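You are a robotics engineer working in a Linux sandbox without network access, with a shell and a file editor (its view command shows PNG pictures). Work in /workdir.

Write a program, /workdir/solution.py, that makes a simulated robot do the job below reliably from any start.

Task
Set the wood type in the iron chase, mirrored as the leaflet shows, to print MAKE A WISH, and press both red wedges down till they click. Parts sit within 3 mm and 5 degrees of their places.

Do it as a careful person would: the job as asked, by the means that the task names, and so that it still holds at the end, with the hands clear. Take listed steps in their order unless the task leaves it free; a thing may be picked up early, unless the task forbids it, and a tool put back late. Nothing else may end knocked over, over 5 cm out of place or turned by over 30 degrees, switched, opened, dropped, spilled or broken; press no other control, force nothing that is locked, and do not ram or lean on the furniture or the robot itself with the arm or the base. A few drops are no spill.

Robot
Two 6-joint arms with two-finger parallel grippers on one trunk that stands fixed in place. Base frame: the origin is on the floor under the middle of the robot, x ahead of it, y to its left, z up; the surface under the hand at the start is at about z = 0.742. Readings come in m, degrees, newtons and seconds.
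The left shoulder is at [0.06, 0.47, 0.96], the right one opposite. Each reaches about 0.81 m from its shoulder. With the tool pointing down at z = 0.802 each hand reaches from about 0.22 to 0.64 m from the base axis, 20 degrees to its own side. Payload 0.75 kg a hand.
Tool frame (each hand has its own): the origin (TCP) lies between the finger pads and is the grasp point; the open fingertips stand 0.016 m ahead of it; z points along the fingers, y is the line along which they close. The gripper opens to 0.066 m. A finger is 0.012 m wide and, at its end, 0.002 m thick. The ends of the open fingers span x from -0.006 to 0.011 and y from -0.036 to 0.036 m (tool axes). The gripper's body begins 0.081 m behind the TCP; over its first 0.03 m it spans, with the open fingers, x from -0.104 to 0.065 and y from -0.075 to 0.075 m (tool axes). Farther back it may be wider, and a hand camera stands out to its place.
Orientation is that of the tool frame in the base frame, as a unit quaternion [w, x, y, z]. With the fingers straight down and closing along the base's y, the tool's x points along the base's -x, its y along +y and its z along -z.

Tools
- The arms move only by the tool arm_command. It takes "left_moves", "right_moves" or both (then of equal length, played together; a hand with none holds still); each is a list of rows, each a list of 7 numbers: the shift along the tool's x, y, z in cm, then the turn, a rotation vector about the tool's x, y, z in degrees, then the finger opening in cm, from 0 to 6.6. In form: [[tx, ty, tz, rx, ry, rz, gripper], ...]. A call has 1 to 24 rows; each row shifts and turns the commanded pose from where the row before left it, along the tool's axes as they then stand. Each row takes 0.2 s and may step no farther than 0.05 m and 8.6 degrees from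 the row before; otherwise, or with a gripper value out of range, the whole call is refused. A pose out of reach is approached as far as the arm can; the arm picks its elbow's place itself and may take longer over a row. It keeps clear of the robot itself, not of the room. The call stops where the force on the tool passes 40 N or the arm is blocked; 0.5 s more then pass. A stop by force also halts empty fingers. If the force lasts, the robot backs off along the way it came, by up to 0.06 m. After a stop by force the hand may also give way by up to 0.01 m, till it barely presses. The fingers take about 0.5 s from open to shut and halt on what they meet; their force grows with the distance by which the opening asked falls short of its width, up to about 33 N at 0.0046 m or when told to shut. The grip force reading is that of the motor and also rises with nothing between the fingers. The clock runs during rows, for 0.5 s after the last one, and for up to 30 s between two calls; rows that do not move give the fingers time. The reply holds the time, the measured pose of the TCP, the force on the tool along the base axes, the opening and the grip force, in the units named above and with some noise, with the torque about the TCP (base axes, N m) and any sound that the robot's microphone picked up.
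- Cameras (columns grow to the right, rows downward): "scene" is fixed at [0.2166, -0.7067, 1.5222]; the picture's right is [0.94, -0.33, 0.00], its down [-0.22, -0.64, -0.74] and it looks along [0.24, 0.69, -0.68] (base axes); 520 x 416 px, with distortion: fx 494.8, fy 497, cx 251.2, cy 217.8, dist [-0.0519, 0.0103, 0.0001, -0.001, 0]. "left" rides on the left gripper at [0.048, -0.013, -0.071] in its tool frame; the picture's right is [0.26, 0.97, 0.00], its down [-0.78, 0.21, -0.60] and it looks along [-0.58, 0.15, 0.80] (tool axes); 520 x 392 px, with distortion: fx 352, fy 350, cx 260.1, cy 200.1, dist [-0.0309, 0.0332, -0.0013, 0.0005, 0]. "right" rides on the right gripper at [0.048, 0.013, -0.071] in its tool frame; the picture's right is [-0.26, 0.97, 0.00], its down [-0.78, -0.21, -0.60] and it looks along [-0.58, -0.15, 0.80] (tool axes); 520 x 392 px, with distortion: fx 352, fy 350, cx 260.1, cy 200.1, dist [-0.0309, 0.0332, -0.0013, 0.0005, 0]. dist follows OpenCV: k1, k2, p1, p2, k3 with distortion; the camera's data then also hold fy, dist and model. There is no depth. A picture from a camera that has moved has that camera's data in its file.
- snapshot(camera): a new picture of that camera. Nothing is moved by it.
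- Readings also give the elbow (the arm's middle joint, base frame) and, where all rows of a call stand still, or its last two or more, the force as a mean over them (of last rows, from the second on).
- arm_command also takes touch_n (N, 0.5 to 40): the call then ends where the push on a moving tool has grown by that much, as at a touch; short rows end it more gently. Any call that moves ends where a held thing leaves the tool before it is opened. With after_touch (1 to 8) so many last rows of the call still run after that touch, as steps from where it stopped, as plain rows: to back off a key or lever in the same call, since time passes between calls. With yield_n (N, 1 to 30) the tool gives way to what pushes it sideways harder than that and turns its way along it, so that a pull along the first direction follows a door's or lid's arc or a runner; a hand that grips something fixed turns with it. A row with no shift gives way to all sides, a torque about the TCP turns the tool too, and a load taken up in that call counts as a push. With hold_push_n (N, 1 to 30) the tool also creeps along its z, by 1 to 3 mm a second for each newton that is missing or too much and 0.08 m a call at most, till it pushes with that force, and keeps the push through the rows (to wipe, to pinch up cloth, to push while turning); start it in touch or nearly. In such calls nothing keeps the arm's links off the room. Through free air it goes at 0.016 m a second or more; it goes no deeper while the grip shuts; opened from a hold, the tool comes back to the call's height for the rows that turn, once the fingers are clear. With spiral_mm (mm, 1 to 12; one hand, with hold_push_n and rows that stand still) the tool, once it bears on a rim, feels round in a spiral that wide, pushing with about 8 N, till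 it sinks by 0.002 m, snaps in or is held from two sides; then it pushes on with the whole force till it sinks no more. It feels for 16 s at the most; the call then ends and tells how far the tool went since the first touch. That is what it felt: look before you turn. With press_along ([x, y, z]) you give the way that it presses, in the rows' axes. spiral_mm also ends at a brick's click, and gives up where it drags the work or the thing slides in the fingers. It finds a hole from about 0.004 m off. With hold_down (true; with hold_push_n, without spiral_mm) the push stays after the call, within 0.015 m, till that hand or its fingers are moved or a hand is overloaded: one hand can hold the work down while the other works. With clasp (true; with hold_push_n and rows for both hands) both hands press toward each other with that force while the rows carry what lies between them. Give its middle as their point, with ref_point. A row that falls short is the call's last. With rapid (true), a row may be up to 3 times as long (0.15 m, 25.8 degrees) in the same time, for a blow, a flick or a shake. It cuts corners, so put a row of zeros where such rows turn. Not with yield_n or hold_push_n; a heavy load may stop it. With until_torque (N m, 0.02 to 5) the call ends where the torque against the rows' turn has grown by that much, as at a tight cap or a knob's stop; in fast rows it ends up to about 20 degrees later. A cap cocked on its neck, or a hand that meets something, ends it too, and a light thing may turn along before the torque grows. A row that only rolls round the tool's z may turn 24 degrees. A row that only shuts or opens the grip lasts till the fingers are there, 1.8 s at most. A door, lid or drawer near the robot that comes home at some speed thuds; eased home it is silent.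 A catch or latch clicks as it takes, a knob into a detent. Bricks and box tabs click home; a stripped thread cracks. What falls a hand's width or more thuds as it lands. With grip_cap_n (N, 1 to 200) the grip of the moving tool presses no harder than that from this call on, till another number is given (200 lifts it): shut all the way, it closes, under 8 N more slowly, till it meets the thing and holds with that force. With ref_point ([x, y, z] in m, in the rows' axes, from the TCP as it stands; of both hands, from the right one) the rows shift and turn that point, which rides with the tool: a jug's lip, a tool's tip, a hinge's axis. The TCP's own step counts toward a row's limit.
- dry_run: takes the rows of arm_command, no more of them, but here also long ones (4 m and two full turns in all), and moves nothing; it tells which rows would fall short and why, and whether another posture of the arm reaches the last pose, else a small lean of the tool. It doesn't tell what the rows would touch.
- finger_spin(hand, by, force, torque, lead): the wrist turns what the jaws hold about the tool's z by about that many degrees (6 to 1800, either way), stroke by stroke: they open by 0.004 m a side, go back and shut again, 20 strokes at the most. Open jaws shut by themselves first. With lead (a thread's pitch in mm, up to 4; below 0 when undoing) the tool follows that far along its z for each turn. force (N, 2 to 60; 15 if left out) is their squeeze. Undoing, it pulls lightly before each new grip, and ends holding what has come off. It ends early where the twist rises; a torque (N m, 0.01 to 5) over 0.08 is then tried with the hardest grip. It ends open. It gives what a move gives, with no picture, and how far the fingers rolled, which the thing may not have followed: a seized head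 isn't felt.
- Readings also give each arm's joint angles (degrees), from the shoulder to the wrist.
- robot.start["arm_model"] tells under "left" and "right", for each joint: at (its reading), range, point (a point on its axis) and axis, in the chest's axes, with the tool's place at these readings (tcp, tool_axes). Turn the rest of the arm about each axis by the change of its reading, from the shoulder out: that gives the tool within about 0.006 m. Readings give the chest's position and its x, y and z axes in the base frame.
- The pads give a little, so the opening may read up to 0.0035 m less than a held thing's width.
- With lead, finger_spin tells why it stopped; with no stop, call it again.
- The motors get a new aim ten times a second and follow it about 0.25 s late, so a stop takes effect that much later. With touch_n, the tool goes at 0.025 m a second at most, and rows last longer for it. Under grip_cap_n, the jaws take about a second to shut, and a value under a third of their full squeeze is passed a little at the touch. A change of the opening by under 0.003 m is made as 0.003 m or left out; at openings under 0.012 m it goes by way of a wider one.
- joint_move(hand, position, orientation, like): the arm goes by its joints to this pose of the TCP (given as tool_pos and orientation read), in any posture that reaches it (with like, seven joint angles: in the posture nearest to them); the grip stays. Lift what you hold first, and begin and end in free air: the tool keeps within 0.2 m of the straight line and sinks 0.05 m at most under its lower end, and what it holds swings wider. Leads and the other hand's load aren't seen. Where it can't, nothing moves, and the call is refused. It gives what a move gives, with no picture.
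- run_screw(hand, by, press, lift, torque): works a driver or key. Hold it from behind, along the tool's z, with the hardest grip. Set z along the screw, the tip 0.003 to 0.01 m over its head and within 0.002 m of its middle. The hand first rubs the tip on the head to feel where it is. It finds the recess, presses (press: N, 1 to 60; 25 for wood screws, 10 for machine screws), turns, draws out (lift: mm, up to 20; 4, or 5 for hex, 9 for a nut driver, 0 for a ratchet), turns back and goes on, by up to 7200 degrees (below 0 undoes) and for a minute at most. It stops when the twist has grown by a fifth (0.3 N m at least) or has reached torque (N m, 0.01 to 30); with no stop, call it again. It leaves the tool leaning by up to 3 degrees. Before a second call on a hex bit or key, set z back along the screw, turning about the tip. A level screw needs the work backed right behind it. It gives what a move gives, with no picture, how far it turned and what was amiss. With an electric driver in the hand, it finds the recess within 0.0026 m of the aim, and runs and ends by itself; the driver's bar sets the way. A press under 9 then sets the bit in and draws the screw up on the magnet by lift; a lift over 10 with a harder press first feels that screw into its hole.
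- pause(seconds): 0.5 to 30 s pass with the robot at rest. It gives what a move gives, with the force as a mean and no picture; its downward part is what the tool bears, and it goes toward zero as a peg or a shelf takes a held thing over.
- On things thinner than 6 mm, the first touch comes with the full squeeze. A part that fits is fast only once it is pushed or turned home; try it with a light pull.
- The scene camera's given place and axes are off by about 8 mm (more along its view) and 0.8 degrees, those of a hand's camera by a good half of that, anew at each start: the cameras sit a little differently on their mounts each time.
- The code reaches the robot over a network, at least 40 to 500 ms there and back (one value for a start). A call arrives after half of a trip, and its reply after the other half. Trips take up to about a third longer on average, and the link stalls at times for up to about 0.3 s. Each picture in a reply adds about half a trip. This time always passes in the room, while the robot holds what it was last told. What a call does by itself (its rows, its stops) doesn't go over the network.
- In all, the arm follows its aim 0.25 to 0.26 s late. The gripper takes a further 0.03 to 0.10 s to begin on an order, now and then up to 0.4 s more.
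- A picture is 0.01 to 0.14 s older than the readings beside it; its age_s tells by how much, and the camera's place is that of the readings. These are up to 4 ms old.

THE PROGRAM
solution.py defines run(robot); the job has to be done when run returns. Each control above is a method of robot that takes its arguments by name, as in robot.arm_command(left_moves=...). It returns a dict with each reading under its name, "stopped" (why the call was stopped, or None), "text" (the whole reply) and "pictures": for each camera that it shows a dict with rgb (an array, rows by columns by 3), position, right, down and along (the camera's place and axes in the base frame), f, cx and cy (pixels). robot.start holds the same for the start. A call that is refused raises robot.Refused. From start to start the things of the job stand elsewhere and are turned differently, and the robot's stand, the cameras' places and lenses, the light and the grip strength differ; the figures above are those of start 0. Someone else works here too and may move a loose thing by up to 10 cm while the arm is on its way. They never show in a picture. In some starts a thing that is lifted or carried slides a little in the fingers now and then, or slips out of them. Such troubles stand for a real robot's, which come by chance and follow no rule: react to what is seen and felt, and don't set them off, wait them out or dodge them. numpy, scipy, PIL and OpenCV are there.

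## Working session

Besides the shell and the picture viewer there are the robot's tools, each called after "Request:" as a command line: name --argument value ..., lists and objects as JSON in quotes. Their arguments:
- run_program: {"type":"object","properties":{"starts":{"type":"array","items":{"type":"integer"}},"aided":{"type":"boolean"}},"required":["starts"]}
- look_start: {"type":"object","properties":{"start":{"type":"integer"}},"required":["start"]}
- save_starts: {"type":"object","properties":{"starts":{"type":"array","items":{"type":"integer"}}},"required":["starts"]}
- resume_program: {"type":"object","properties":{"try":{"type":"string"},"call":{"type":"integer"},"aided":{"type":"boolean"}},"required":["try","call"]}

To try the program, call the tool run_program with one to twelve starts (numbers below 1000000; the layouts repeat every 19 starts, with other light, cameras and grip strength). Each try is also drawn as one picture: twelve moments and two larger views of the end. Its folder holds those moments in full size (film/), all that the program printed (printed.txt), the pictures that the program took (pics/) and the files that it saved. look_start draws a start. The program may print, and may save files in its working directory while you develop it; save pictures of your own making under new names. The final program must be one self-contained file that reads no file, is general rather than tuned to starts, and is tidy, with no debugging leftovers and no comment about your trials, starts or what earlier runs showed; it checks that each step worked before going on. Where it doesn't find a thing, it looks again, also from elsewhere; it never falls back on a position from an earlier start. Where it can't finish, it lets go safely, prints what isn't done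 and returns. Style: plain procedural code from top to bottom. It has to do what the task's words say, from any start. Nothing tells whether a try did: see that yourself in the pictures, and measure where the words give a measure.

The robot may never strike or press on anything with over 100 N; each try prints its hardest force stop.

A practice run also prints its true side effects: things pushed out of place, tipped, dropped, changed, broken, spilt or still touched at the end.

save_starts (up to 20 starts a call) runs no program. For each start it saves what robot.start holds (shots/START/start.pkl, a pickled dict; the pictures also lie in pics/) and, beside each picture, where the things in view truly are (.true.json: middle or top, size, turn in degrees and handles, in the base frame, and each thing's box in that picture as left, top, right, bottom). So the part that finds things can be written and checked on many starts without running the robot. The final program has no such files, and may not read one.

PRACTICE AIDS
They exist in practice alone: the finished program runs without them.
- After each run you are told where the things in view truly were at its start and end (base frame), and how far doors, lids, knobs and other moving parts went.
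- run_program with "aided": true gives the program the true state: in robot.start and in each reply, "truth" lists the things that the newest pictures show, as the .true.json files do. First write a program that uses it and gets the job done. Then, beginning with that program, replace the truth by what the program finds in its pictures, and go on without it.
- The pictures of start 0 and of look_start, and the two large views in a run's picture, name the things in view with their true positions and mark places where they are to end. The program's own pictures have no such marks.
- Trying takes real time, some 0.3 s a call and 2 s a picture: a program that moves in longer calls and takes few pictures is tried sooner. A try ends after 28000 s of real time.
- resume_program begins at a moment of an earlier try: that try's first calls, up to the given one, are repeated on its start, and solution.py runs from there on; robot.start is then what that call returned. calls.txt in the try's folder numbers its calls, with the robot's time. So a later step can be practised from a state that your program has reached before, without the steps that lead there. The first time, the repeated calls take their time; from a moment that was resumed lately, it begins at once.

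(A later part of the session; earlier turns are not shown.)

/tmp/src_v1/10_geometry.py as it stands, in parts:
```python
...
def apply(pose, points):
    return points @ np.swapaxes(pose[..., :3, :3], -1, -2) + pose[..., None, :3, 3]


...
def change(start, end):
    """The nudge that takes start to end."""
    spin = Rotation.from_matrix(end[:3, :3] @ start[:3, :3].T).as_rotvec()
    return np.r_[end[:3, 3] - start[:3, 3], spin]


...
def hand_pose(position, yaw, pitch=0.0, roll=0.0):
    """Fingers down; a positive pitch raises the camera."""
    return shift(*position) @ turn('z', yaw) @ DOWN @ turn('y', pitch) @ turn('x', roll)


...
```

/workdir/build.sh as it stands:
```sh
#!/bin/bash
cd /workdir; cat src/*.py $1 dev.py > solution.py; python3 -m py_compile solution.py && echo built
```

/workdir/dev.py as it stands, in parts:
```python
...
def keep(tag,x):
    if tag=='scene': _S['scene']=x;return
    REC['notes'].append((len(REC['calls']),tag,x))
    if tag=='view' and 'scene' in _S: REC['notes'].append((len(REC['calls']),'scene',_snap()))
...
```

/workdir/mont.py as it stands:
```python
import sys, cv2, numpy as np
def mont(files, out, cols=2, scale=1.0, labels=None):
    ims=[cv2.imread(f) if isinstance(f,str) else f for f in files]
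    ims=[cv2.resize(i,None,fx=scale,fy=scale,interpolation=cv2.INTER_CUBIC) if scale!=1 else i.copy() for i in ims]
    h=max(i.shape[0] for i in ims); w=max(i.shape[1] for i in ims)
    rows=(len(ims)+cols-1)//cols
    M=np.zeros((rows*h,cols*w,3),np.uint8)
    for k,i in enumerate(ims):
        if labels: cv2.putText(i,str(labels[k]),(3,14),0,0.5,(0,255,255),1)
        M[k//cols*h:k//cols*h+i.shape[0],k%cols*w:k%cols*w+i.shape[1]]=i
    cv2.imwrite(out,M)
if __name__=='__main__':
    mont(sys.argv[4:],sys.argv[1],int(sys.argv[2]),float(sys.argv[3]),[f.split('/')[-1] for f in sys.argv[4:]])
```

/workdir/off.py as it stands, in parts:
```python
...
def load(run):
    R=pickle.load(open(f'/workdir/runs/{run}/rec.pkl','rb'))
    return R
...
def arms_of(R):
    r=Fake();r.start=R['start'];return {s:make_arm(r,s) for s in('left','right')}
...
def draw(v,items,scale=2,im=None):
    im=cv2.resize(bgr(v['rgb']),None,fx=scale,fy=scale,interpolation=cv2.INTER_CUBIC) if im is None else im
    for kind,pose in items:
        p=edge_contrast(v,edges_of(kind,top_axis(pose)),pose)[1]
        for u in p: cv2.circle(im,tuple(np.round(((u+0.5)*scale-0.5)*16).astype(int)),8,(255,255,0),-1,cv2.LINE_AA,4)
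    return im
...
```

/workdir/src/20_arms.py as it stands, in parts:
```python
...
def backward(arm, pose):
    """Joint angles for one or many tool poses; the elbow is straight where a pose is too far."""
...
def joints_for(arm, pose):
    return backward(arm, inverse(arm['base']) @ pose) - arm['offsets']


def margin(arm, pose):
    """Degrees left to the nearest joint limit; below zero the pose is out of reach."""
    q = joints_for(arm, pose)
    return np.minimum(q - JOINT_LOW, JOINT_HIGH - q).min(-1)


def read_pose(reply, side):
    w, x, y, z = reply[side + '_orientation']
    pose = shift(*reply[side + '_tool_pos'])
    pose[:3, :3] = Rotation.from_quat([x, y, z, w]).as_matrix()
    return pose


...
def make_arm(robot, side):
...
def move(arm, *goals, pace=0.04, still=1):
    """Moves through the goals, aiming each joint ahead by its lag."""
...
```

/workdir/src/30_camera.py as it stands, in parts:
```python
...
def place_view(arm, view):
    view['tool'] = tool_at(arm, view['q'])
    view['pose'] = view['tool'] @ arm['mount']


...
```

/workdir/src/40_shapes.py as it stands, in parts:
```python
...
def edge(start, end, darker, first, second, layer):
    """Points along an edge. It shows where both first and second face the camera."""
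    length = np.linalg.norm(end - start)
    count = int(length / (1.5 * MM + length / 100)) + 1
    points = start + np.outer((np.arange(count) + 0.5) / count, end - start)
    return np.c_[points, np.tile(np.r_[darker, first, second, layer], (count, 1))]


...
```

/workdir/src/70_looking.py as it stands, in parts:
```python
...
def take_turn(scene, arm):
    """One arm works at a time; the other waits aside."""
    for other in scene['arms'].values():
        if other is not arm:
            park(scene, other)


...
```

Request:
run_program --starts '[0,5,9]' --aided true

```text
start 0: the program ran to its end; ended at 1245 s after 728 calls; force stops 0; side effects: none; picture: runs/008_start0/film.png
truly, at the start (base frame, m): letter m block middle [0.508, -0.158, 0.764], turned -17.0 degrees; letter a block middle [0.454, 0.009, 0.764], turned 91.0 degrees; letter k block middle [0.379, -0.254, 0.764], turned -69.0 degrees; letter e block middle [0.403, -0.122, 0.764], turned -15.0 degrees; blank spacer block middle [0.46, -0.306, 0.753], turned 98.0 degrees; letter a block middle [0.519, -0.208, 0.764], turned -85.0 degrees; star block middle [0.321, -0.051, 0.754], turned 21.0 degrees; letter w block middle [0.454, -0.115, 0.764], turned -95.0 degrees; letter i block middle [0.297, -0.271, 0.754], turned -146.0 degrees; letter s block middle [0.519, -0.022, 0.764], turned -91.0 degrees; letter h block middle [0.389, 0.009, 0.764], turned -90.0 degrees; exclamation mark block middle [0.519, -0.084, 0.764], turned 92.0 degrees; red wedge middle [0.324, -0.106, 0.75], turned 74.0 degrees; red wedge middle [0.503, -0.315, 0.75], turned -90.0 degrees; iron chase middle [0.474, 0.185, 0.75], turned -90.0 degrees; type tray middle [0.454, -0.115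, 0.75], turned -90.0 degrees
truly, at the end (base frame, m): letter m block middle [0.503, 0.119, 0.758], turned -90.0 degrees; letter a block middle [0.503, 0.149, 0.758], turned -90.0 degrees; letter k block middle [0.503, 0.175, 0.758], turned -90.0 degrees; letter e block middle [0.503, 0.199, 0.758], turned -90.0 degrees; blank spacer block middle [0.502, 0.217, 0.757], turned -90.0 degrees; letter a block middle [0.503, 0.237, 0.758], turned -91.0 degrees; star block middle [0.445, 0.12, 0.758], turned -90.0 degrees; letter w block middle [0.445, 0.157, 0.758], turned -90.0 degrees; letter i block middle [0.445, 0.181, 0.758], turned 90.0 degrees; letter s block middle [0.446, 0.199, 0.758], turned 90.0 degrees; letter h block middle [0.445, 0.224, 0.758], turned -90.0 degrees; exclamation mark block middle [0.445, 0.245, 0.758], turned -89.0 degrees; red wedge middle [0.503, -0.315, 0.75], turned -90.0 degrees; purple album page middle [0.524, -0.455, 0.756], turned -90.0 degrees; iron chase middle [0.474, 0.185, 0.75], turned -90.0 degrees; blue album page middle [0.612, -0.455, 0.756], turned -90.0 degrees
Not done: the wedge could not be set

start 5: the program ran to its end; ended at 1331 s after 699 calls; force stops 0; side effects: none; picture: runs/008_start5/film.png
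truly, at the start (base frame, m): letter m block middle [0.569, -0.146, 0.764], turned -85.0 degrees; letter a block middle [0.504, 0.009, 0.764], turned 91.0 degrees; letter k block middle [0.488, -0.105, 0.764], turned -127.0 degrees; letter e block middle [0.36, -0.246, 0.754], turned -83.0 degrees; blank spacer block middle [0.359, -0.084, 0.753], turned -20.0 degrees; letter a block middle [0.569, -0.208, 0.764], turned -85.0 degrees; star block middle [0.498, -0.312, 0.754], turned -14.0 degrees; letter w block middle [0.374, -0.146, 0.754], turned 131.0 degrees; letter i block middle [0.43, -0.053, 0.764], turned 72.0 degrees; letter s block middle [0.569, -0.022, 0.764], turned -91.0 degrees; letter h block middle [0.374, 0.015, 0.754], turned 27.0 degrees; exclamation mark block middle [0.569, -0.084, 0.764], turned 92.0 degrees; red wedge middle [0.451, -0.162, 0.76], turned 85.0 degrees; red wedge middle [0.515, -0.19, 0.76], turned -58.0 degrees; purple album page middle [0.574, -0.455, 0.756], turned -90.0 degrees; blue album page middle [0.662, -0.455, 0.756], turned -90.0 degrees
truly, at the end (base frame, m): letter m block middle [0.552, 0.119, 0.758], turned -90.0 degrees; letter a block middle [0.553, 0.237, 0.758], turned -90.0 degrees; letter k block middle [0.552, 0.175, 0.758], turned -90.0 degrees; letter e block middle [0.553, 0.199, 0.758], turned -90.0 degrees; blank spacer block middle [0.553, 0.217, 0.757], turned -90.0 degrees; letter a block middle [0.553, 0.149, 0.758], turned -90.0 degrees; star block middle [0.496, 0.12, 0.758], turned -90.0 degrees; letter w block middle [0.496, 0.157, 0.758], turned -90.0 degrees; letter i block middle [0.496, 0.181, 0.758], turned 90.0 degrees; letter s block middle [0.495, 0.199, 0.758], turned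 -90.0 degrees; letter h block middle [0.496, 0.224, 0.758], turned -90.0 degrees; exclamation mark block middle [0.495, 0.245, 0.758], turned -90.0 degrees; red wedge middle [0.353, 0.103, 0.757], turned -90.0 degrees; red wedge middle [0.349, 0.043, 0.757], turned -150.0 degrees; folded blue t-shirt middle [0.469, 0.47, 0.773], turned -89.0 degrees; purple album page middle [0.574, -0.455, 0.756], turned -90.0 degrees
Not done: the wedge could not be set

start 9: the program ran to its end; ended at 1529 s after 779 calls; force stops 0; side effects: none; picture: runs/008_start9/film.png
truly, at the start (base frame, m): letter m block middle [0.519, -0.096, 0.764], turned -85.0 degrees; letter a block middle [0.454, 0.059, 0.764], turned 91.0 degrees; letter k block middle [0.293, -0.147, 0.754], turned -169.0 degrees; letter e block middle [0.375, -0.041, 0.764], turned 71.0 degrees; blank spacer block middle [0.297, -0.037, 0.753], turned 56.0 degrees; letter a block middle [0.519, -0.158, 0.764], turned -85.0 degrees; star block middle [0.389, -0.127, 0.764], turned -86.0 degrees; letter w block middle [0.463, -0.051, 0.764], turned -82.0 degrees; letter i block middle [0.454, -0.127, 0.764], turned -95.0 degrees; letter s block middle [0.519, 0.028, 0.764], turned -91.0 degrees; letter h block middle [0.337, 0.112, 0.754], turned 128.0 degrees; exclamation mark block middle [0.519, -0.034, 0.764], turned 92.0 degrees; red wedge middle [0.463, -0.168, 0.76], turned 151.0 degrees; red wedge middle [0.401, -0.25, 0.75], turned -111.0 degrees; iron chase middle [0.474, 0.235, 0.75], turned -90.0 degrees; type tray middle [0.454, -0.065, 0.75], turned -90.0 degrees
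truly, at the end (base frame, m): letter m block middle [0.503, 0.169, 0.758], turned -90.0 degrees; letter a block middle [0.503, 0.199, 0.758], turned -90.0 degrees; letter k block middle [0.503, 0.225, 0.758], turned -90.0 degrees; letter e block middle [0.503, 0.249, 0.758], turned -90.0 degrees; blank spacer block middle [0.503, 0.267, 0.757], turned 90.0 degrees; letter a block middle [0.503, 0.287, 0.758], turned -90.0 degrees; star block middle [0.446, 0.17, 0.758], turned -90.0 degrees; letter w block middle [0.446, 0.207, 0.758], turned -90.0 degrees; letter i block middle [0.446, 0.231, 0.758], turned -90.0 degrees; letter s block middle [0.446, 0.249, 0.758], turned -90.0 degrees; letter h block middle [0.446, 0.274, 0.758], turned 90.0 degrees; exclamation mark block middle [0.446, 0.294, 0.758], turned -90.0 degrees; red wedge middle [0.503, 0.309, 0.761], turned -91.0 degrees; red wedge middle [0.304, -0.085, 0.75], turned 1.0 degrees; type tray middle [0.454, -0.065, 0.75], turned -90.0 degrees; folded blue t-shirt middle [0.419, 0.52, 0.773], turned -89.0 degrees
Not done: the wedge could not be set
```

```bash
cd /workdir && for s in 0 5 9; do echo == $s; awk '/STEP wedge|taper/{f=1} f' runs/008_start$s/log.txt | grep -v "again\|settle" | cut -c1-190 | head -48; tail -1 runs/008_start$s/log.txt; done
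```

```text
== 0
[601] taper [0.4 0.4]
[607] taper [0.5 0.7]
[607] STEP wedge left  5.8 0 [323.5 -47.9 750.1] -> [350.  149.9 757. ]
[610]    >> arm_command None ["left hand out of reach, approached as far as the arm can: row 22 (row 22: the arm would meet the robot's body; short by 0.02 m and 8.0 degrees)"]
[613]    >> arm_command None ["left hand out of reach, approached as far as the arm can: row 21 (row 21: the arm would meet the robot's body; short by 0.007 m and 2.0 degrees)"]
[623] missing []
[624]    >> arm_command None ["left hand out of reach, approached as far as the arm can: row 1 (row 1: the arm would meet the robot's body; short by 0.037 m and 2.0 degrees)"]
[631] taper [0.6 0.5]
[631] STEP wedge left  5.8 0 [323.5 -48.  750.2] -> [350.  149.9 757. ]
[634]    >> arm_command None ["left hand out of reach, approached as far as the arm can: row 1 (row 1: the arm would meet the robot's body; short by 0.044 m and 1.0 degrees)"]
[635]    >> arm_command None ["left hand out of reach, approached as far as the arm can: row 3 (row 3: the arm would meet the robot's body; short by 0.007 m and 3.0 degrees)"]
[637]    >> arm_command None ['left hand out of reach, approached as far as the arm can: row 12 (row 12: joint 6 at its end (1 is at the shoulder); short by 0.003 m and 1.0 degrees)']
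[640]    >> arm_command None ["left hand out of reach, approached as far as the arm can: row 9 (row 9: the arm would meet the robot's body; short by 0.019 m and 5.0 degrees)"]
[642]    >> arm_command None ['left hand out of reach, approached as far as the arm can: row 14 (row 14: joint 6 at its end (1 is at the shoulder); short by 0.023 m and 6.0 degrees)']
[644]    >> arm_command None ['left hand out of reach, approached as far as the arm can: row 14 (row 14: joint 6 at its end (1 is at the shoulder); short by 0.02 m and 6.0 degrees)']
[645] TROUBLE the left hand does not get to its place
[645] STEP wedge left  5.8 0 [323.5 -48.  750.2] -> [350.  149.9 757. ]
[647]    >> arm_command None ['left hand out of reach, approached as far as the arm can: row 14 (row 14: joint 6 at its end (1 is at the shoulder); short by 0.029 m and 8.0 degrees)']
[648]    >> arm_command None ['left hand out of reach, approached as far as the arm can: row 1 (row 1: joint 6 at its end (1 is at the shoulder); short by 0.008 m and 3.0 degrees)']
[649]    >> arm_command None ["left hand out of reach, approached as far as the arm can: row 9 (row 9: the arm would meet the robot's body; short by 0.004 m and 3.0 degrees)"]
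[651]    >> arm_command None ['left hand out of reach, approached as far as the arm can: row 13 (row 13: joint 6 at its end (1 is at the shoulder); short by 0.009 m and 8.0 degrees)']
[653]    >> arm_command None ['left hand out of reach, approached as far as the arm can: row 1 (row 1: joint 6 at its end (1 is at the shoulder); short by 0.02 m and 8.0 degrees)']
[655]    >> arm_command None ['left hand out of reach, approached as far as the arm can: row 2 (row 2: joint 6 at its end (1 is at the shoulder); short by 0.026 m and 9.0 degrees)']
[656]    >> arm_command None ['left hand out of reach, approached as far as the arm can: row 1 (row 1: joint 6 at its end (1 is at the shoulder); short by 0.023 m and 8.0 degrees)']
[657]    >> arm_command None ['left hand out of reach, approached as far as the arm can: row 1 (row 1: joint 6 at its end (1 is at the shoulder); short by 0.022 m and 8.0 degrees)']
[657] TROUBLE the left hand does not get to its place
[657] STEP wedge left  5.8 0 [323.5 -48.  750.2] -> [350.  149.9 757. ]
[659]    >> arm_command None ['left hand out of reach, approached as far as the arm can: row 1 (row 1: joint 6 at its end (1 is at the shoulder); short by 0.023 m and 8.0 degrees)']
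[661]    >> arm_command None ['left hand out of reach, approached as far as the arm can: row 1 (row 1: joint 6 at its end (1 is at the shoulder); short by 0.019 m and 8.0 degrees)']
[663]    >> arm_command None ['left hand out of reach, approached as far as the arm can: row 3 (row 3: joint 6 at its end (1 is at the shoulder); short by 0.024 m and 8.0 degrees)']
[664]    >> arm_command None ['left hand out of reach, approached as far as the arm can: row 1 (row 1: joint 6 at its end (1 is at the shoulder); short by 0.023 m and 8.0 degrees)']
[665]    >> arm_command None ['left hand out of reach, approached as far as the arm can: row 1 (row 1: joint 6 at its end (1 is at the shoulder); short by 0.024 m and 8.0 degrees)']
[665] TROUBLE the left hand does not get to its place
[665] STEP wedge left  5.8 0 [323.5 -48.  750.2] -> [350.  149.9 757. ]
[667]    >> arm_command None ['left hand out of reach, approached as far as the arm can: row 1 (row 1: joint 6 at its end (1 is at the shoulder); short by 0.025 m and 8.0 degrees)']
[669]    >> arm_command None ['left hand out of reach, approached as far as the arm can: row 1 (row 1: joint 6 at its end (1 is at the shoulder); short by 0.019 m and 7.0 degrees)']
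[671]    >> arm_command None ['left hand out of reach, approached as far as the arm can: row 3 (row 3: joint 6 at its end (1 is at the shoulder); short by 0.025 m and 8.0 degrees)']
[672]    >> arm_command None ['left hand out of reach, approached as far as the arm can: row 1 (row 1: joint 6 at its end (1 is at the shoulder); short by 0.024 m and 8.0 degrees)']
[673]    >> arm_command None ['left hand out of reach, approached as far as the arm can: row 1 (row 1: joint 6 at its end (1 is at the shoulder); short by 0.023 m and 8.0 degrees)']
[673] TROUBLE the left hand does not get to its place
[673] STEP wedge left  5.8 0 [323.5 -48.  750.2] -> [350.  149.9 757. ]
[675]    >> arm_command None ['left hand out of reach, approached as far as the arm can: row 1 (row 1: joint 6 at its end (1 is at the shoulder); short by 0.026 m and 8.0 degrees)']
[677]    >> arm_command None ['left hand out of reach, approached as far as the arm can: row 1 (row 1: joint 6 at its end (1 is at the shoulder); short by 0.02 m and 8.0 degrees)']
[679]    >> arm_command None ['left hand out of reach, approached as far as the arm can: row 3 (row 3: joint 6 at its end (1 is at the shoulder); short by 0.026 m and 8.0 degrees)']
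[680]    >> arm_command None ['left hand out of reach, approached as far as the arm can: row 1 (row 1: joint 6 at its end (1 is at the shoulder); short by 0.022 m and 7.0 degrees)']
[681]    >> arm_command None ['left hand out of reach, approached as far as the arm can: row 1 (row 1: joint 6 at its end (1 is at the shoulder); short by 0.024 m and 8.0 degrees)']
[681] TROUBLE the left hand does not get to its place
[681] STEP wedge left  5.8 0 [323.5 -48.  750.2] -> [350.  149.9 757. ]
[728] real 968 cpu 93
== 5
[445] taper [0.7 0.6]
[451] taper [0.6 0.5]
[451] STEP wedge right  6.3 0 [ 437.1 -176.8  760.1] -> [340.   89.8 757. ]
[456]   at grasp [-0.7  0.1 -1.8]
[457]   width 31.9 33.0
[462]   load 0.71 1.21 (0, 0, 0) [-1.4 -0.2  1.5  0.  -2.6 -0.1]
[463]   put [-0.6  1.4  0.3] 5.237807662636935
[472] taper [0.6 0.3]
[472] STEP wedge left final 0.9 0 [338.5  88.7 756.4] -> [538.5 243.5 761. ]
[485] missing ['wedge']
[485] missing ['wedge']
[485] STEP wedge right  7.1 0 [ 500.7 -205.5  759.9] -> [340.   29.8 757. ]
[495]   at grasp [0.2 2.2 0. ]
[496]   width 31.9 33.0
[501]   load 0.86 0.66 (0, 6, 15) [ 2.1  0.2  2.4  0.4 13.1 -0.2]
[502]   put [ 1.   0.6 -1.1] 15.5341323937368
[511] taper [0.7 0.2]
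[511] STEP wedge left final 1.0 0 [334.7  28.1 756.3] -> [538.5 243.5 761. ]
[524] missing ['wedge']
[524] missing []
[531] taper [0.4 0.2]
[538] taper [0.6 0.3]
[538] STEP wedge left final 0.9 0 [338.6  88.7 756.3] -> [538.5 243.5 761. ]
[551] missing ['wedge']
[551] missing ['wedge']
[604] chase [0.48, 0.35, 0.29, 0.17]
[604] tray [0.58, 0.21]
[604] missing ['wedge']
[604] missing ['wedge']
[610] taper [0.5 0.2]
[610] STEP wedge left final 1.0 0 [334.7  27.5 757.1] -> [538.4 243.9 761. ]
[624] missing ['wedge']
[624] missing ['wedge']
[677] chase [0.48, 0.35, 0.3, 0.17]
[677] tray [0.59, 0.2]
[677] missing ['wedge']
[677] missing ['wedge']
[683] taper [0.5 0.2]
[683] STEP wedge left final 1.0 0 [334.9  27.5 756.8] -> [538.5 243.6 761. ]
[697] missing ['wedge']
[697] missing ['wedge']
[699] real 1030 cpu 128
[699] real 1030 cpu 128
== 9
[432] taper [0.5 0.4]
[432] STEP wedge right  9.2 0 [ 448.9 -182.9  759.7] -> [389.8 -99.9 760. ]
[437]   at grasp [-0.   0.1  0.4]
[438]   width 31.9 33.0
[442]   load 0.67 0.62 (0, 0, -15) [  0.6   0.    0.2   0.4 -16.9   0.4]
[443]   put [2.4 1.1 3.1] 6.485285844753608
[451] taper [0.5 0.4]
[451] STEP wedge right  6.0 0 [393.  -98.8 759.9] -> [389.8  20.1 767. ]
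[457]   at grasp [0.8 0.9 0.1]
[458]   width 31.9 33.0
[462]   load 0.79 0.76 (0, 0, -15) [-1.3 -0.   2.2  0.1 -0.8 -0.2]
[463]   put [1.6 1.1 0.3] 10.373546894206441
[473] taper [0.6 0.3]
[473] STEP wedge left final 0.9 0 [391.7  18.5 766.7] -> [488.4 293.8 761. ]
[480]   at grasp [ 0.1 -2.7  0.1]
[481]   width 31.9 33.00000000000001
[484]   load 0.78 1.24 (0, 0, 0) [ 0.3  0.   0.  -0.2 -0.  -0.3]
[484]   chase (0.46039114494273153, 0.4908256880733945) [-0.1 -0.1 -0. ]
[489]   down [ 1.8 -0.6  1.7] [ 0.1  0.2 -0.5] spare 0
[492]   in slot wedge [0.6 0.6 0.7] [0.6 2.  2.9 8.3 0.  0.3]
[500]   pressed 10 [ 2.2 -2.4 -2.5]
[501]    >> arm_command None ['heard: snap']
[501]   pressed 20 [ 3.2 -2.4 -3.6]
[502]   pressed 30 [ 6.5 -3.3 -4. ]
[556] chase [0.51, 0.39, 0.25, 0.15]
[556] tray [0.58, 0.21]
[556] missing []
[563] taper [0.5 0.5]
[563] STEP wedge right  9.4 0 [ 387.6 -265.5  750.3] -> [ 290.3 -100.3  750. ]
[569]   at grasp [0.8 1.1 2.5]
[570]   width 31.9 33.0
[574]   load 0.74 1.04 (0, 0, 0) [-0.5  0.2  1.6  0.5 -2.2  0.6]
[575]   put [-0.5  0.5 -0.7] 11.629584041930041
[583] taper [0.5 0.4]
[583] STEP wedge right  5.9 0 [290.2 -99.7 750.2] -> [290.3  19.7 757. ]
[585]    >> arm_command None ["right hand out of reach, approached as far as the arm can: row 11 (row 11: the arm would meet the robot's body; short by 0.003 m and 5.0 degrees)"]
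[596] missing []
[603] taper [0.4 0.3]
[603] STEP wedge right  5.9 0 [290.5 -99.8 750.3] -> [290.3  79.7 757. ]
[606]    >> arm_command None ["right hand out of reach, approached as far as the arm can: row 10 (row 10: the arm would meet the robot's body; short by 0.002 m and 8.0 degrees)"]
[609]    >> arm_command None ["right hand out of reach, approached as far as the arm can: row 14 (row 14: the arm can't take that pose from this posture; short by 0.005 m and 6.0 degrees)"]
[611]    >> arm_command None ["right hand out of reach, approached as far as the arm can: row 2 (row 2: the arm can't take that pose from this posture; short by 0.008 m and 6.0 degrees)"]
[613] taper [0.5 0.2]
[613] STEP wedge right  5.9 0 [291.  -97.3 749. ] -> [290.3  79.7 757. ]
[615]    >> arm_command None ['right hand out of reach, approached as far as the arm can: row 24 (row 24: joint 6 at its end (1 is at the shoulder); short by 0.002 m and 7.0 degrees)']
[616]    >> arm_command None ['right hand out of reach, approached as far as the arm can: row 1 (row 1: joint 6 at its end (1 is at the shoulder); short by 0.001 m and 7.0 degrees)']
[619]    >> arm_command None ['right hand out of reach, approached as far as the arm can: row 1 (row 1: joint 6 at its end (1 is at the shoulder); short by 0.007 m and 7.0 degrees)']
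[621]    >> arm_command None ['right hand out of reach, approached as far as the arm can: row 1 (row 1: joint 6 at its end (1 is at the shoulder); short by 0.021 m and 7.0 degrees)']
[779] real 1151 cpu 118
```

```bash
cd /workdir && cat >> off.py <<'E'
def frames(run):
    """views with the scene as believed when each was taken"""
    R=load(run);out=[];N=R['notes']
    fs=sorted([f for f in glob.glob(f'/workdir/runs/{run}/pics/*.png') if not os.path.basename(f).startswith('000_')],key=lambda f:int(os.path.basename(f).split('_')[0]))
    k=0
    for i,(n,t,v) in enumerate(N):
        if t=='view':
            v=dict(v);v['n']=n;v['file']=fs[k];k+=1;v['scene']=N[i+1][2];v['truth']=R['calls'][n-1][2].get('truth');place_view(v['scene']['arms'][v['side']],v)
            v['notes']=[(a,b) for m,a,b in N if m==n and a not in('view','scene')];out.append(v)
    return out
def ld(v):
    if 'rgb' not in v: v['rgb']=cv2.imread(v['file'])[...,::-1].copy()
    return v
def sheet(run,ns,out='v/a.png',cols=3,scale=1):
    F=[ld(v) for v in frames(run) if (ns(v) if callable(ns) else v['n'] in ns)];ims=[]
    for v in F:
        sc=v['scene'];items=[(p['kind'],p['pose']) for p in sc['loose']+sc['set']]+[x for t,x in v['notes'] if t in('held','slot')]+[(k,sc[k]) for k in('chase',) if k in sc]
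        ims.append(draw(v,items,scale))
    mont(ims,out,cols,labels=[v['n'] for v in F]);return F
E
sed -n '/^\[472\]/,/^\[485\]/p' runs/008_start5/log.txt | cut -c1-150 | head; python3 - <<'E'
exec(open('/workdir/off.py').read())
F=sheet('008_start5',lambda v:460<v['n']<486)
print([v['n'] for v in F])
E
```

```text
[472] taper [0.6 0.3]
[472] STEP wedge left final 0.9 0 [338.5  88.7 756.4] -> [538.5 243.5 761. ]
[476]     again wedge 0.43 1.74 [-0.2  0.1  0.7]
[485] missing ['wedge']
[462, 469, 472, 476, 479, 481, 483, 485]
```

View /workdir/v/a.png

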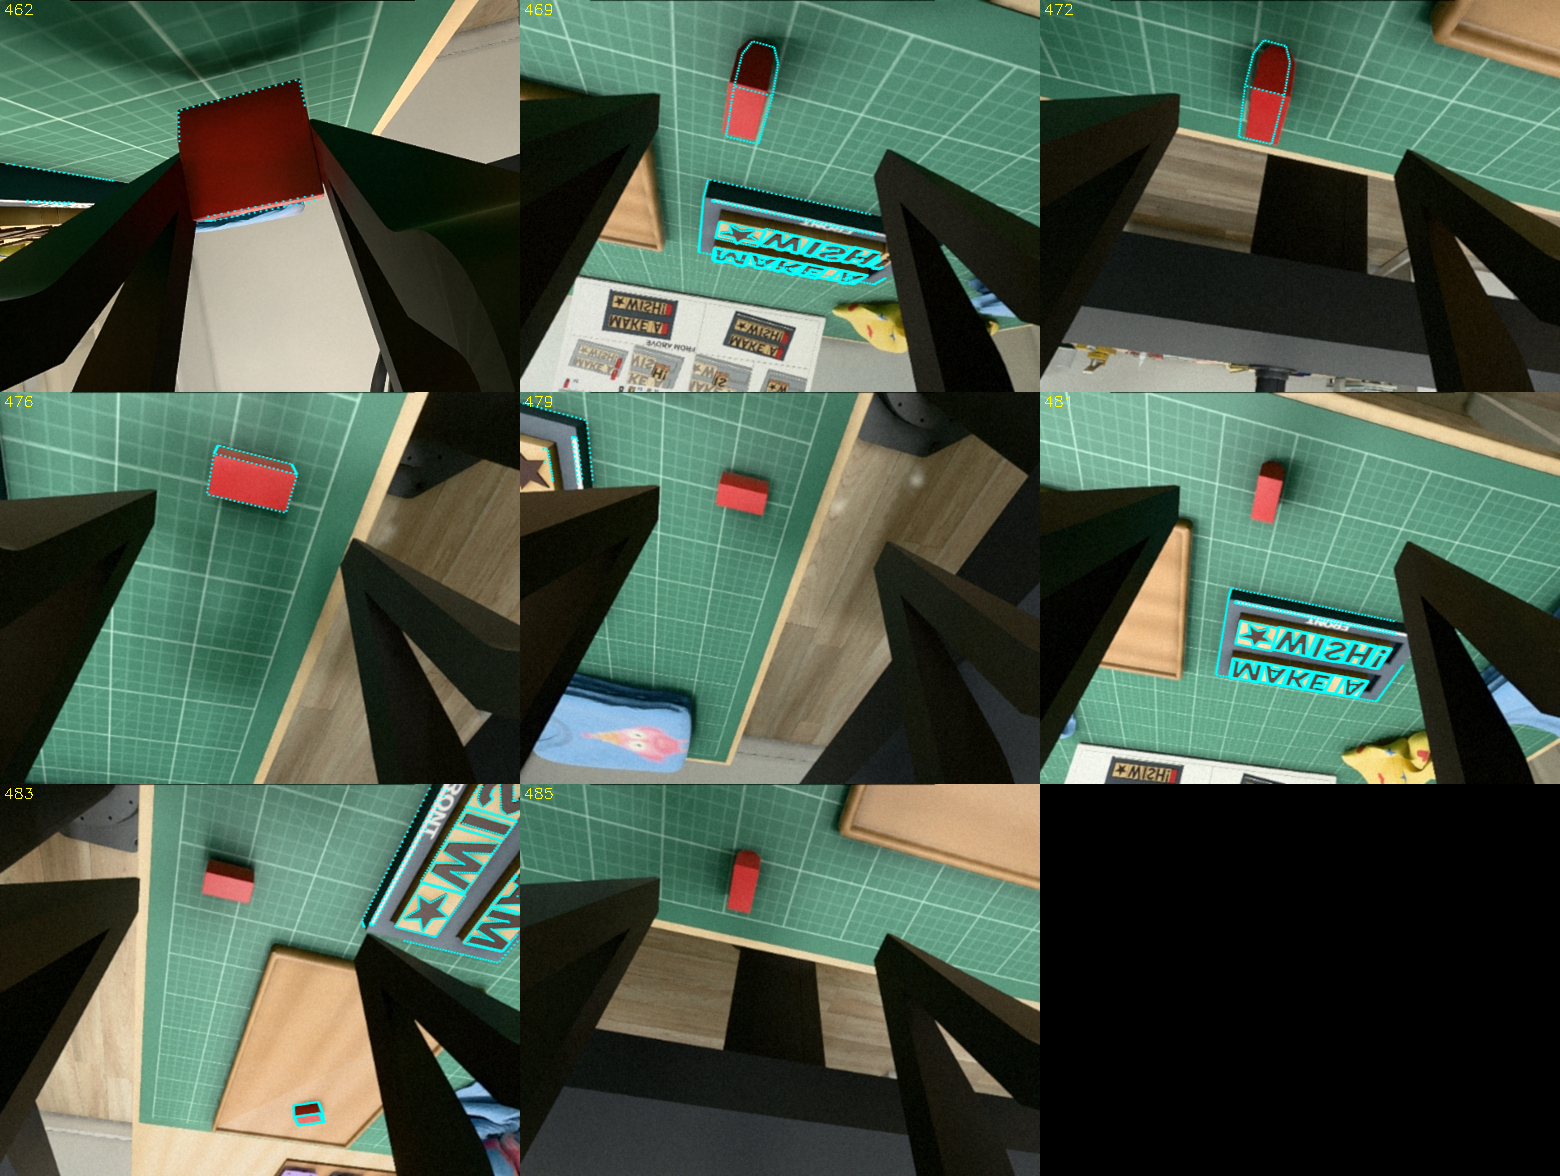

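```bash
cd /workdir && ls runs/008_start0/film | head -20; python3 - <<'E'
exec(open('/workdir/off.py').read())
for run,ns in(('008_start0',(610,613,624)),('008_start9',(585,606,609))):
    R=load(run);A=arms_of(R)
    for n in ns:
        name,k,r=R['calls'][n-1];s='left' if 'left_moves' in k else 'right';P=read_pose(r,s)
        print(run,n,s,'tcp',P[:3,3],'z',P[:3,2],'x',P[:3,0],'wrist',P[:3,3]-0.2*P[:3,2],'q',backward(A[s],P).round(),r[s+'_elbow'])
E
```

```text
00_0s.png
01_40s.png
02_79s.png
03_138s.png
04_196s.png
05_276s.png
06_435s.png
07_602s.png
08_783s.png
09_919s.png
10_1076s.png
11_1245s.png
008_start0 610 left tcp [0.29 0.02 0.81] z [ 0.56  0.09 -0.82] x [0.76 0.34 0.56] wrist [0.18 0.   0.98] q [-75.  51.  74.  42.  58.  59.] [0.1199, 0.2391, 1.1509]
008_start0 613 left tcp [0.17 0.41 0.91] z [-0.03 -0.07 -1.  ] x [-1.   -0.07  0.04] wrist [0.18 0.42 1.11] q [-22. -28. 142.  -5.  66. -24.] [-0.073, 0.5241, 1.2298]
008_start0 624 left tcp [0.17 0.41 0.91] z [-0.04 -0.07 -1.  ] x [-1.   -0.08  0.04] wrist [0.18 0.42 1.11] q [-22. -28. 143.  -5.  66. -24.] [-0.0739, 0.524, 1.23]
008_start9 585 right tcp [ 0.28 -0.07  0.81] z [ 0.79 -0.17 -0.59] x [-0.54  0.26 -0.8 ] wrist [ 0.13 -0.04  0.93] q [ 81.  50.  88. -62.  66. 141.] [0.0959, -0.238, 1.1561]
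008_start9 606 right tcp [ 0.29 -0.07  0.82] z [ 0.65 -0.18 -0.74] x [ 0.46 -0.69  0.56] wrist [ 0.16 -0.04  0.97] q [ 77.  46.  86. -50.  61. -25.] [0.11, -0.2551, 1.172]
008_start9 609 right tcp [ 0.28 -0.13  0.81] z [ 0.2   0.48 -0.85] x [-0.36 -0.78 -0.52] wrist [ 0.24 -0.22  0.98] q [ 53.  27. 119.  63.   8. -73.] [0.1418, -0.3603, 1.2331]
```

View /workdir/runs/008_start9/film.png

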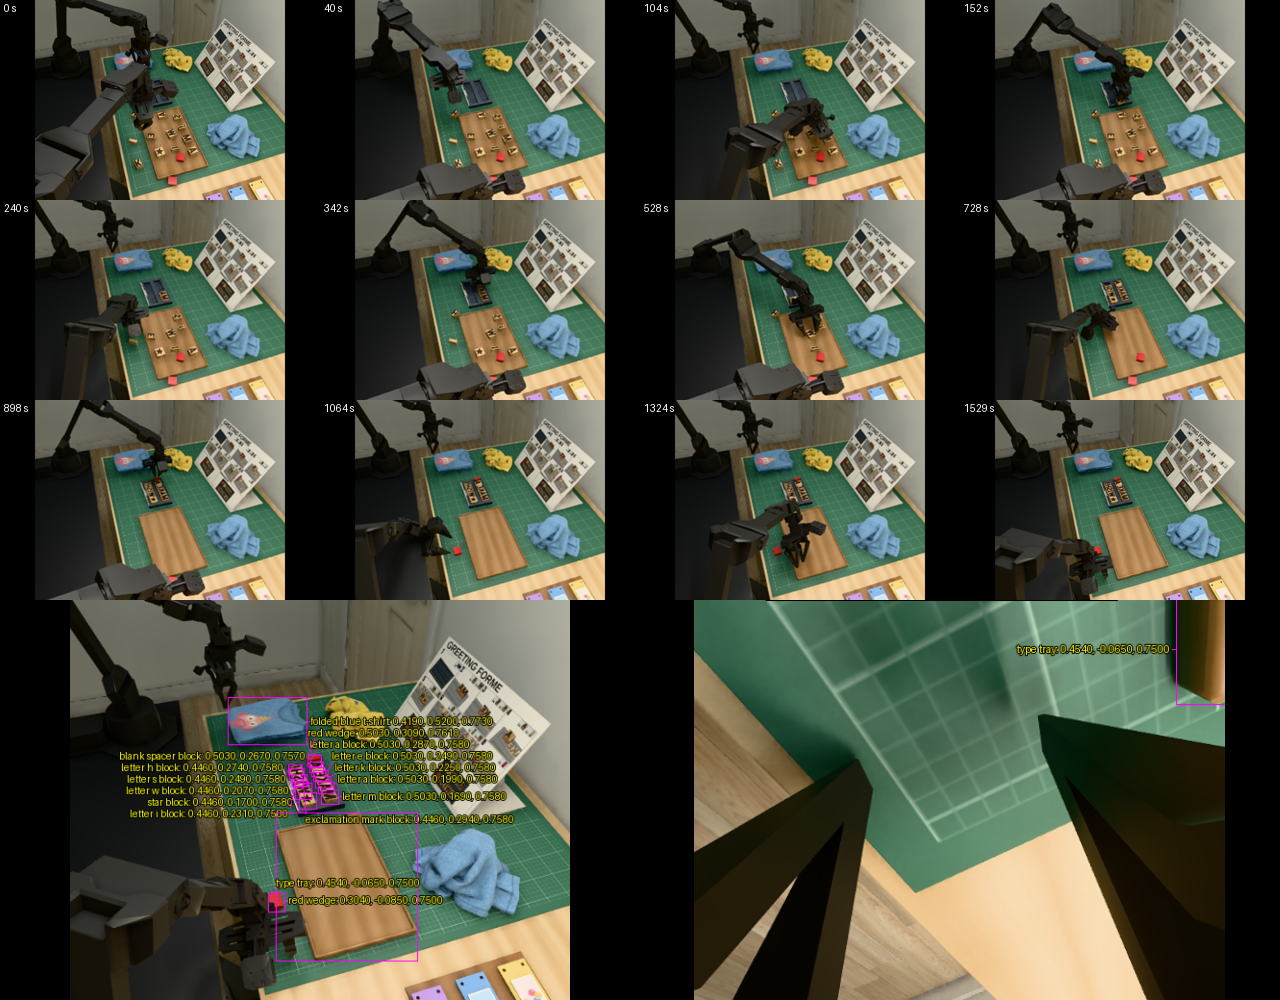

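```bash
cd /workdir && cat > exp4.py <<'E'
def run(robot):
    scene = {'arms': {side: make_arm(robot, side) for side in ('left', 'right')}, 'loose': [], 'set': []}
    rng=np.random.default_rng(int(robot.start['left_tool_pos'][0]*1e4));out=[]
    for s,a in scene['arms'].items():
        k={'left':1,'right':-1}[s];take_turn(scene,a)
        for yaw in (-120,0,120):
          move(a,hand_pose((0.38,0.1*k,0.9),yaw-50*k));n=0
          while n<75:
            g=hand_pose((rng.uniform(0.25,0.36),k*rng.uniform(-0.08,0.4),rng.uniform(0.76,0.88)),rng.uniform(-180,180),rng.uniform(-55,55))
            if margin(a,g)<0 or abs(joints_for(a,g)[5]-a['q'][5])>110 or g[0,3]-0.13*g[0,2]>0.29: continue
            v=change(a['aim'],g);ax=a['aim'][:3,:3];n+=1
            r=robot._r.dry_run(**{s+'_moves':[[*map(float,np.r_[v[:3]@ax*100,np.degrees(v[3:]@ax)]),6.6]]})
            out.append((s,g,r['text']))
    keep('dry',out)
E
./build.sh exp4.py
```

```text
built
```

Request:
run_program --starts '[0,5,9]' --aided true

```text
start 0: the program ran to its end; ended at 93 s after 460 calls; force stops 0; side effects: none; picture: runs/009_start0/film.png
truly, at the start (base frame, m): letter m block middle [0.508, -0.158, 0.764], turned -17.0 degrees; letter a block middle [0.454, 0.009, 0.764], turned 91.0 degrees; letter k block middle [0.379, -0.254, 0.764], turned -69.0 degrees; letter e block middle [0.403, -0.122, 0.764], turned -15.0 degrees; blank spacer block middle [0.46, -0.306, 0.753], turned 98.0 degrees; letter a block middle [0.519, -0.208, 0.764], turned -85.0 degrees; star block middle [0.321, -0.051, 0.754], turned 21.0 degrees; letter w block middle [0.454, -0.115, 0.764], turned -95.0 degrees; letter i block middle [0.297, -0.271, 0.754], turned -146.0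 degrees; letter s block middle [0.519, -0.022, 0.764], turned -91.0 degrees; letter h block middle [0.389, 0.009, 0.764], turned -90.0 degrees; exclamation mark block middle [0.519, -0.084, 0.764], turned 92.0 degrees; red wedge middle [0.324, -0.106, 0.75], turned 74.0 degrees; red wedge middle [0.503, -0.315, 0.75], turned -90.0 degrees; iron chase middle [0.474, 0.185, 0.75], turned -90.0 degrees; type tray middle [0.454, -0.115, 0.75], turned -90.0 degrees
truly, at the end (base frame, m): letter m block middle [0.508, -0.158, 0.764], turned -17.0 degrees; letter a block middle [0.454, 0.009, 0.764], turned 91.0 degrees; letter k block middle [0.379, -0.254, 0.764], turned -69.0 degrees; letter e block middle [0.403, -0.122, 0.764], turned -15.0 degrees; blank spacer block middle [0.46, -0.306, 0.753], turned 98.0 degrees; letter a block middle [0.519, -0.208, 0.764], turned -85.0 degrees; star block middle [0.321, -0.051, 0.754], turned 21.0 degrees; letter w block middle [0.454, -0.115, 0.764], turned -95.0 degrees; letter i block middle [0.297, -0.271, 0.754], turned -146.0 degrees; letter s block middle [0.519, -0.022, 0.764], turned -91.0 degrees; letter h block middle [0.389, 0.009, 0.764], turned -90.0 degrees; exclamation mark block middle [0.519, -0.084, 0.764], turned 92.0 degrees; red wedge middle [0.324, -0.106, 0.75], turned 74.0 degrees; red wedge middle [0.503, -0.315, 0.75], turned -90.0 degrees; type tray middle [0.454, -0.115, 0.75], turned -90.0 degrees; folded blue t-shirt middle [0.419, 0.47, 0.773], turned -89.0 degrees

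start 5: the program ran to its end; ended at 68 s after 460 calls; force stops 0; side effects: none; picture: runs/009_start5/film.png
truly, at the start (base frame, m): letter m block middle [0.569, -0.146, 0.764], turned -85.0 degrees; letter a block middle [0.504, 0.009, 0.764], turned 91.0 degrees; letter k block middle [0.488, -0.105, 0.764], turned -127.0 degrees; letter e block middle [0.36, -0.246, 0.754], turned -83.0 degrees; blank spacer block middle [0.359, -0.084, 0.753], turned -20.0 degrees; letter a block middle [0.569, -0.208, 0.764], turned -85.0 degrees; star block middle [0.498, -0.312, 0.754], turned -14.0 degrees; letter w block middle [0.374, -0.146, 0.754], turned 131.0 degrees; letter i block middle [0.43, -0.053, 0.764], turned 72.0 degrees; letter s block middle [0.569, -0.022, 0.764], turned -91.0 degrees; letter h block middle [0.374, 0.015, 0.754], turned 27.0 degrees; exclamation mark block middle [0.569, -0.084, 0.764], turned 92.0 degrees; red wedge middle [0.451, -0.162, 0.76], turned 85.0 degrees; red wedge middle [0.515, -0.19, 0.76], turned -58.0 degrees; purple album page middle [0.574, -0.455, 0.756], turned -90.0 degrees; blue album page middle [0.662, -0.455, 0.756], turned -90.0 degrees
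truly, at the end (base frame, m): letter m block middle [0.569, -0.146, 0.764], turned -85.0 degrees; letter a block middle [0.504, 0.009, 0.764], turned 91.0 degrees; letter k block middle [0.488, -0.105, 0.764], turned -127.0 degrees; letter e block middle [0.36, -0.246, 0.754], turned -83.0 degrees; blank spacer block middle [0.359, -0.084, 0.753], turned -20.0 degrees; letter a block middle [0.569, -0.208, 0.764], turned -85.0 degrees; star block middle [0.498, -0.312, 0.754], turned -14.0 degrees; letter w block middle [0.374, -0.146, 0.754], turned 131.0 degrees; letter i block middle [0.43, -0.053, 0.764], turned 72.0 degrees; letter s block middle [0.569, -0.022, 0.764], turned -91.0 degrees; letter h block middle [0.374, 0.015, 0.754], turned 27.0 degrees; exclamation mark block middle [0.569, -0.084, 0.764], turned 92.0 degrees; red wedge middle [0.451, -0.162, 0.76], turned 85.0 degrees; red wedge middle [0.515, -0.19, 0.76], turned -58.0 degrees; type tray middle [0.504, -0.115, 0.75], turned -90.0 degrees; folded blue t-shirt middle [0.469, 0.47, 0.773], turned -89.0 degrees

start 9: the program ran to its end; ended at 87 s after 460 calls; force stops 0; side effects: none; picture: runs/009_start9/film.png
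truly, at the start (base frame, m): letter m block middle [0.519, -0.096, 0.764], turned -85.0 degrees; letter a block middle [0.454, 0.059, 0.764], turned 91.0 degrees; letter k block middle [0.293, -0.147, 0.754], turned -169.0 degrees; letter e block middle [0.375, -0.041, 0.764], turned 71.0 degrees; blank spacer block middle [0.297, -0.037, 0.753], turned 56.0 degrees; letter a block middle [0.519, -0.158, 0.764], turned -85.0 degrees; star block middle [0.389, -0.127, 0.764], turned -86.0 degrees; letter w block middle [0.463, -0.051, 0.764], turned -82.0 degrees; letter i block middle [0.454, -0.127, 0.764], turned -95.0 degrees; letter s block middle [0.519, 0.028, 0.764], turned -91.0 degrees; letter h block middle [0.337, 0.112, 0.754], turned 128.0 degrees; exclamation mark block middle [0.519, -0.034, 0.764], turned 92.0 degrees; red wedge middle [0.463, -0.168, 0.76], turned 151.0 degrees; red wedge middle [0.401, -0.25, 0.75], turned -111.0 degrees; iron chase middle [0.474, 0.235, 0.75], turned -90.0 degrees; type tray middle [0.454, -0.065, 0.75], turned -90.0 degrees
truly, at the end (base frame, m): letter m block middle [0.519, -0.096, 0.764], turned -85.0 degrees; letter a block middle [0.454, 0.059, 0.764], turned 91.0 degrees; letter k block middle [0.293, -0.147, 0.754], turned -169.0 degrees; letter e block middle [0.375, -0.041, 0.764], turned 71.0 degrees; blank spacer block middle [0.297, -0.037, 0.753], turned 56.0 degrees; letter a block middle [0.519, -0.158, 0.764], turned -85.0 degrees; star block middle [0.389, -0.127, 0.764], turned -86.0 degrees; letter w block middle [0.463, -0.051, 0.764], turned -82.0 degrees; letter i block middle [0.454, -0.127, 0.764], turned -95.0 degrees; letter s block middle [0.519, 0.028, 0.764], turned -91.0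 degrees; letter h block middle [0.337, 0.112, 0.754], turned 128.0 degrees; exclamation mark block middle [0.519, -0.034, 0.764], turned 92.0 degrees; red wedge middle [0.463, -0.168, 0.76], turned 151.0 degrees; red wedge middle [0.401, -0.25, 0.75], turned -111.0 degrees; type tray middle [0.454, -0.065, 0.75], turned -90.0 degrees; folded blue t-shirt middle [0.419, 0.52, 0.773], turned -89.0 degrees
```

```bash
cd /workdir && cat > t6.py <<'E'
exec(open('off.py').read())
import collections,re
D=[]
for s in(0,5,9): D+=[x for n,t,x in load(f'009_start{s}')['notes'] if t=='dry'][0]
print(collections.Counter(re.sub(r'[\d.]+','#',t)[:150] for s,g,t in D).most_common(6))
G=np.array([g for s,g,t in D]);bad=np.array(["robot's body" in t for s,g,t in D]);print(bad.sum())
res=[]
for xa,za,xb,zb,w in [(xa,za,xb,zb,w) for xa in(-.104,) for za in(-.1,-.115,-.13,-.15) for xb in(.065,.085) for zb in(-.09,-.11,-.13,-.15) for w in(.06,.075)]:
    P=apply(G,np.array([(x,y,z) for x,zz in((xa,za),(xb,zb)) for z in(-.081,zz) for y in(-w,w)]))
    for top in np.arange(.82,.90,.005):
        m=np.where(P[...,2]<top,P[...,0],1).min(1);edge=np.sort(m[bad])[-2]
        res.append((((m<=edge)&~bad).sum(),xa,za,xb,zb,w,round(top,3),edge.round(3)))
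res.sort();print(*res[:8],sep='\n')
P=apply(G,np.array([(x,y,z) for x in(-.104,.065) for z in(-.081,-.115) for y in(-.075,.075)]))
for top in np.arange(.83,.89,.01):
    m=np.where(P[...,2]<top,P[...,0],1).min(1);print(round(top,2),[(e,((m<=e)&~bad).sum(),((m>e)&bad).sum()) for e in(.14,.15,.16,.17,.18)])
E
python3 t6.py | sed 's/np.float64//g;s/np.int64//g'
```

```text
[('every row is in reach', 1202), ("left hand would fall short: row # (row #: the arm would meet the robot's body; short by # m and # degrees; no clear posture reaches the last pose from", 77), ("right hand would fall short: row # (row #: the arm would meet the robot's body; short by # m and # degrees; no clear posture reaches the last pose fro", 71)]
148
((105), -0.104, -0.115, 0.065, -0.11, 0.06, (0.84), (0.178))
((109), -0.104, -0.115, 0.065, -0.09, 0.06, (0.84), (0.18))
((117), -0.104, -0.115, 0.065, -0.15, 0.06, (0.84), (0.181))
((119), -0.104, -0.115, 0.065, -0.13, 0.06, (0.84), (0.181))
((125), -0.104, -0.115, 0.085, -0.09, 0.06, (0.84), (0.178))
((132), -0.104, -0.115, 0.065, -0.11, 0.06, (0.845), (0.178))
((136), -0.104, -0.115, 0.065, -0.09, 0.06, (0.845), (0.18))
((138), -0.104, -0.115, 0.085, -0.15, 0.06, (0.84), (0.178))
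0.83 [(0.14, (17), (64)), (0.15, (27), (44)), (0.16, (43), (25)), (0.17, (66), (11)), (0.18, (113), (5))]
0.84 [(0.14, (34), (56)), (0.15, (50), (40)), (0.16, (71), (17)), (0.17, (108), (7)), (0.18, (163), (1))]
0.85 [(0.14, (51), (51)), (0.15, (76), (35)), (0.16, (115), (13)), (0.17, (160), (5)), (0.18, (229), (1))]
0.86 [(0.14, (69), (48)), (0.15, (106), (34)), (0.16, (158), (12)), (0.17, (209), (3)), (0.18, (294), (0))]
0.87 [(0.14, (86), (48)), (0.15, (132), (33)), (0.16, (198), (12)), (0.17, (260), (3)), (0.18, (363), (0))]
0.88 [(0.14, (104), (48)), (0.15, (161), (32)), (0.16, (238), (12)), (0.17, (314), (3)), (0.18, (421), (0))]
0.89 [(0.14, (128), (48)), (0.15, (191), (32)), (0.16, (279), (11)), (0.17, (371), (3)), (0.18, (487), (0))]
```

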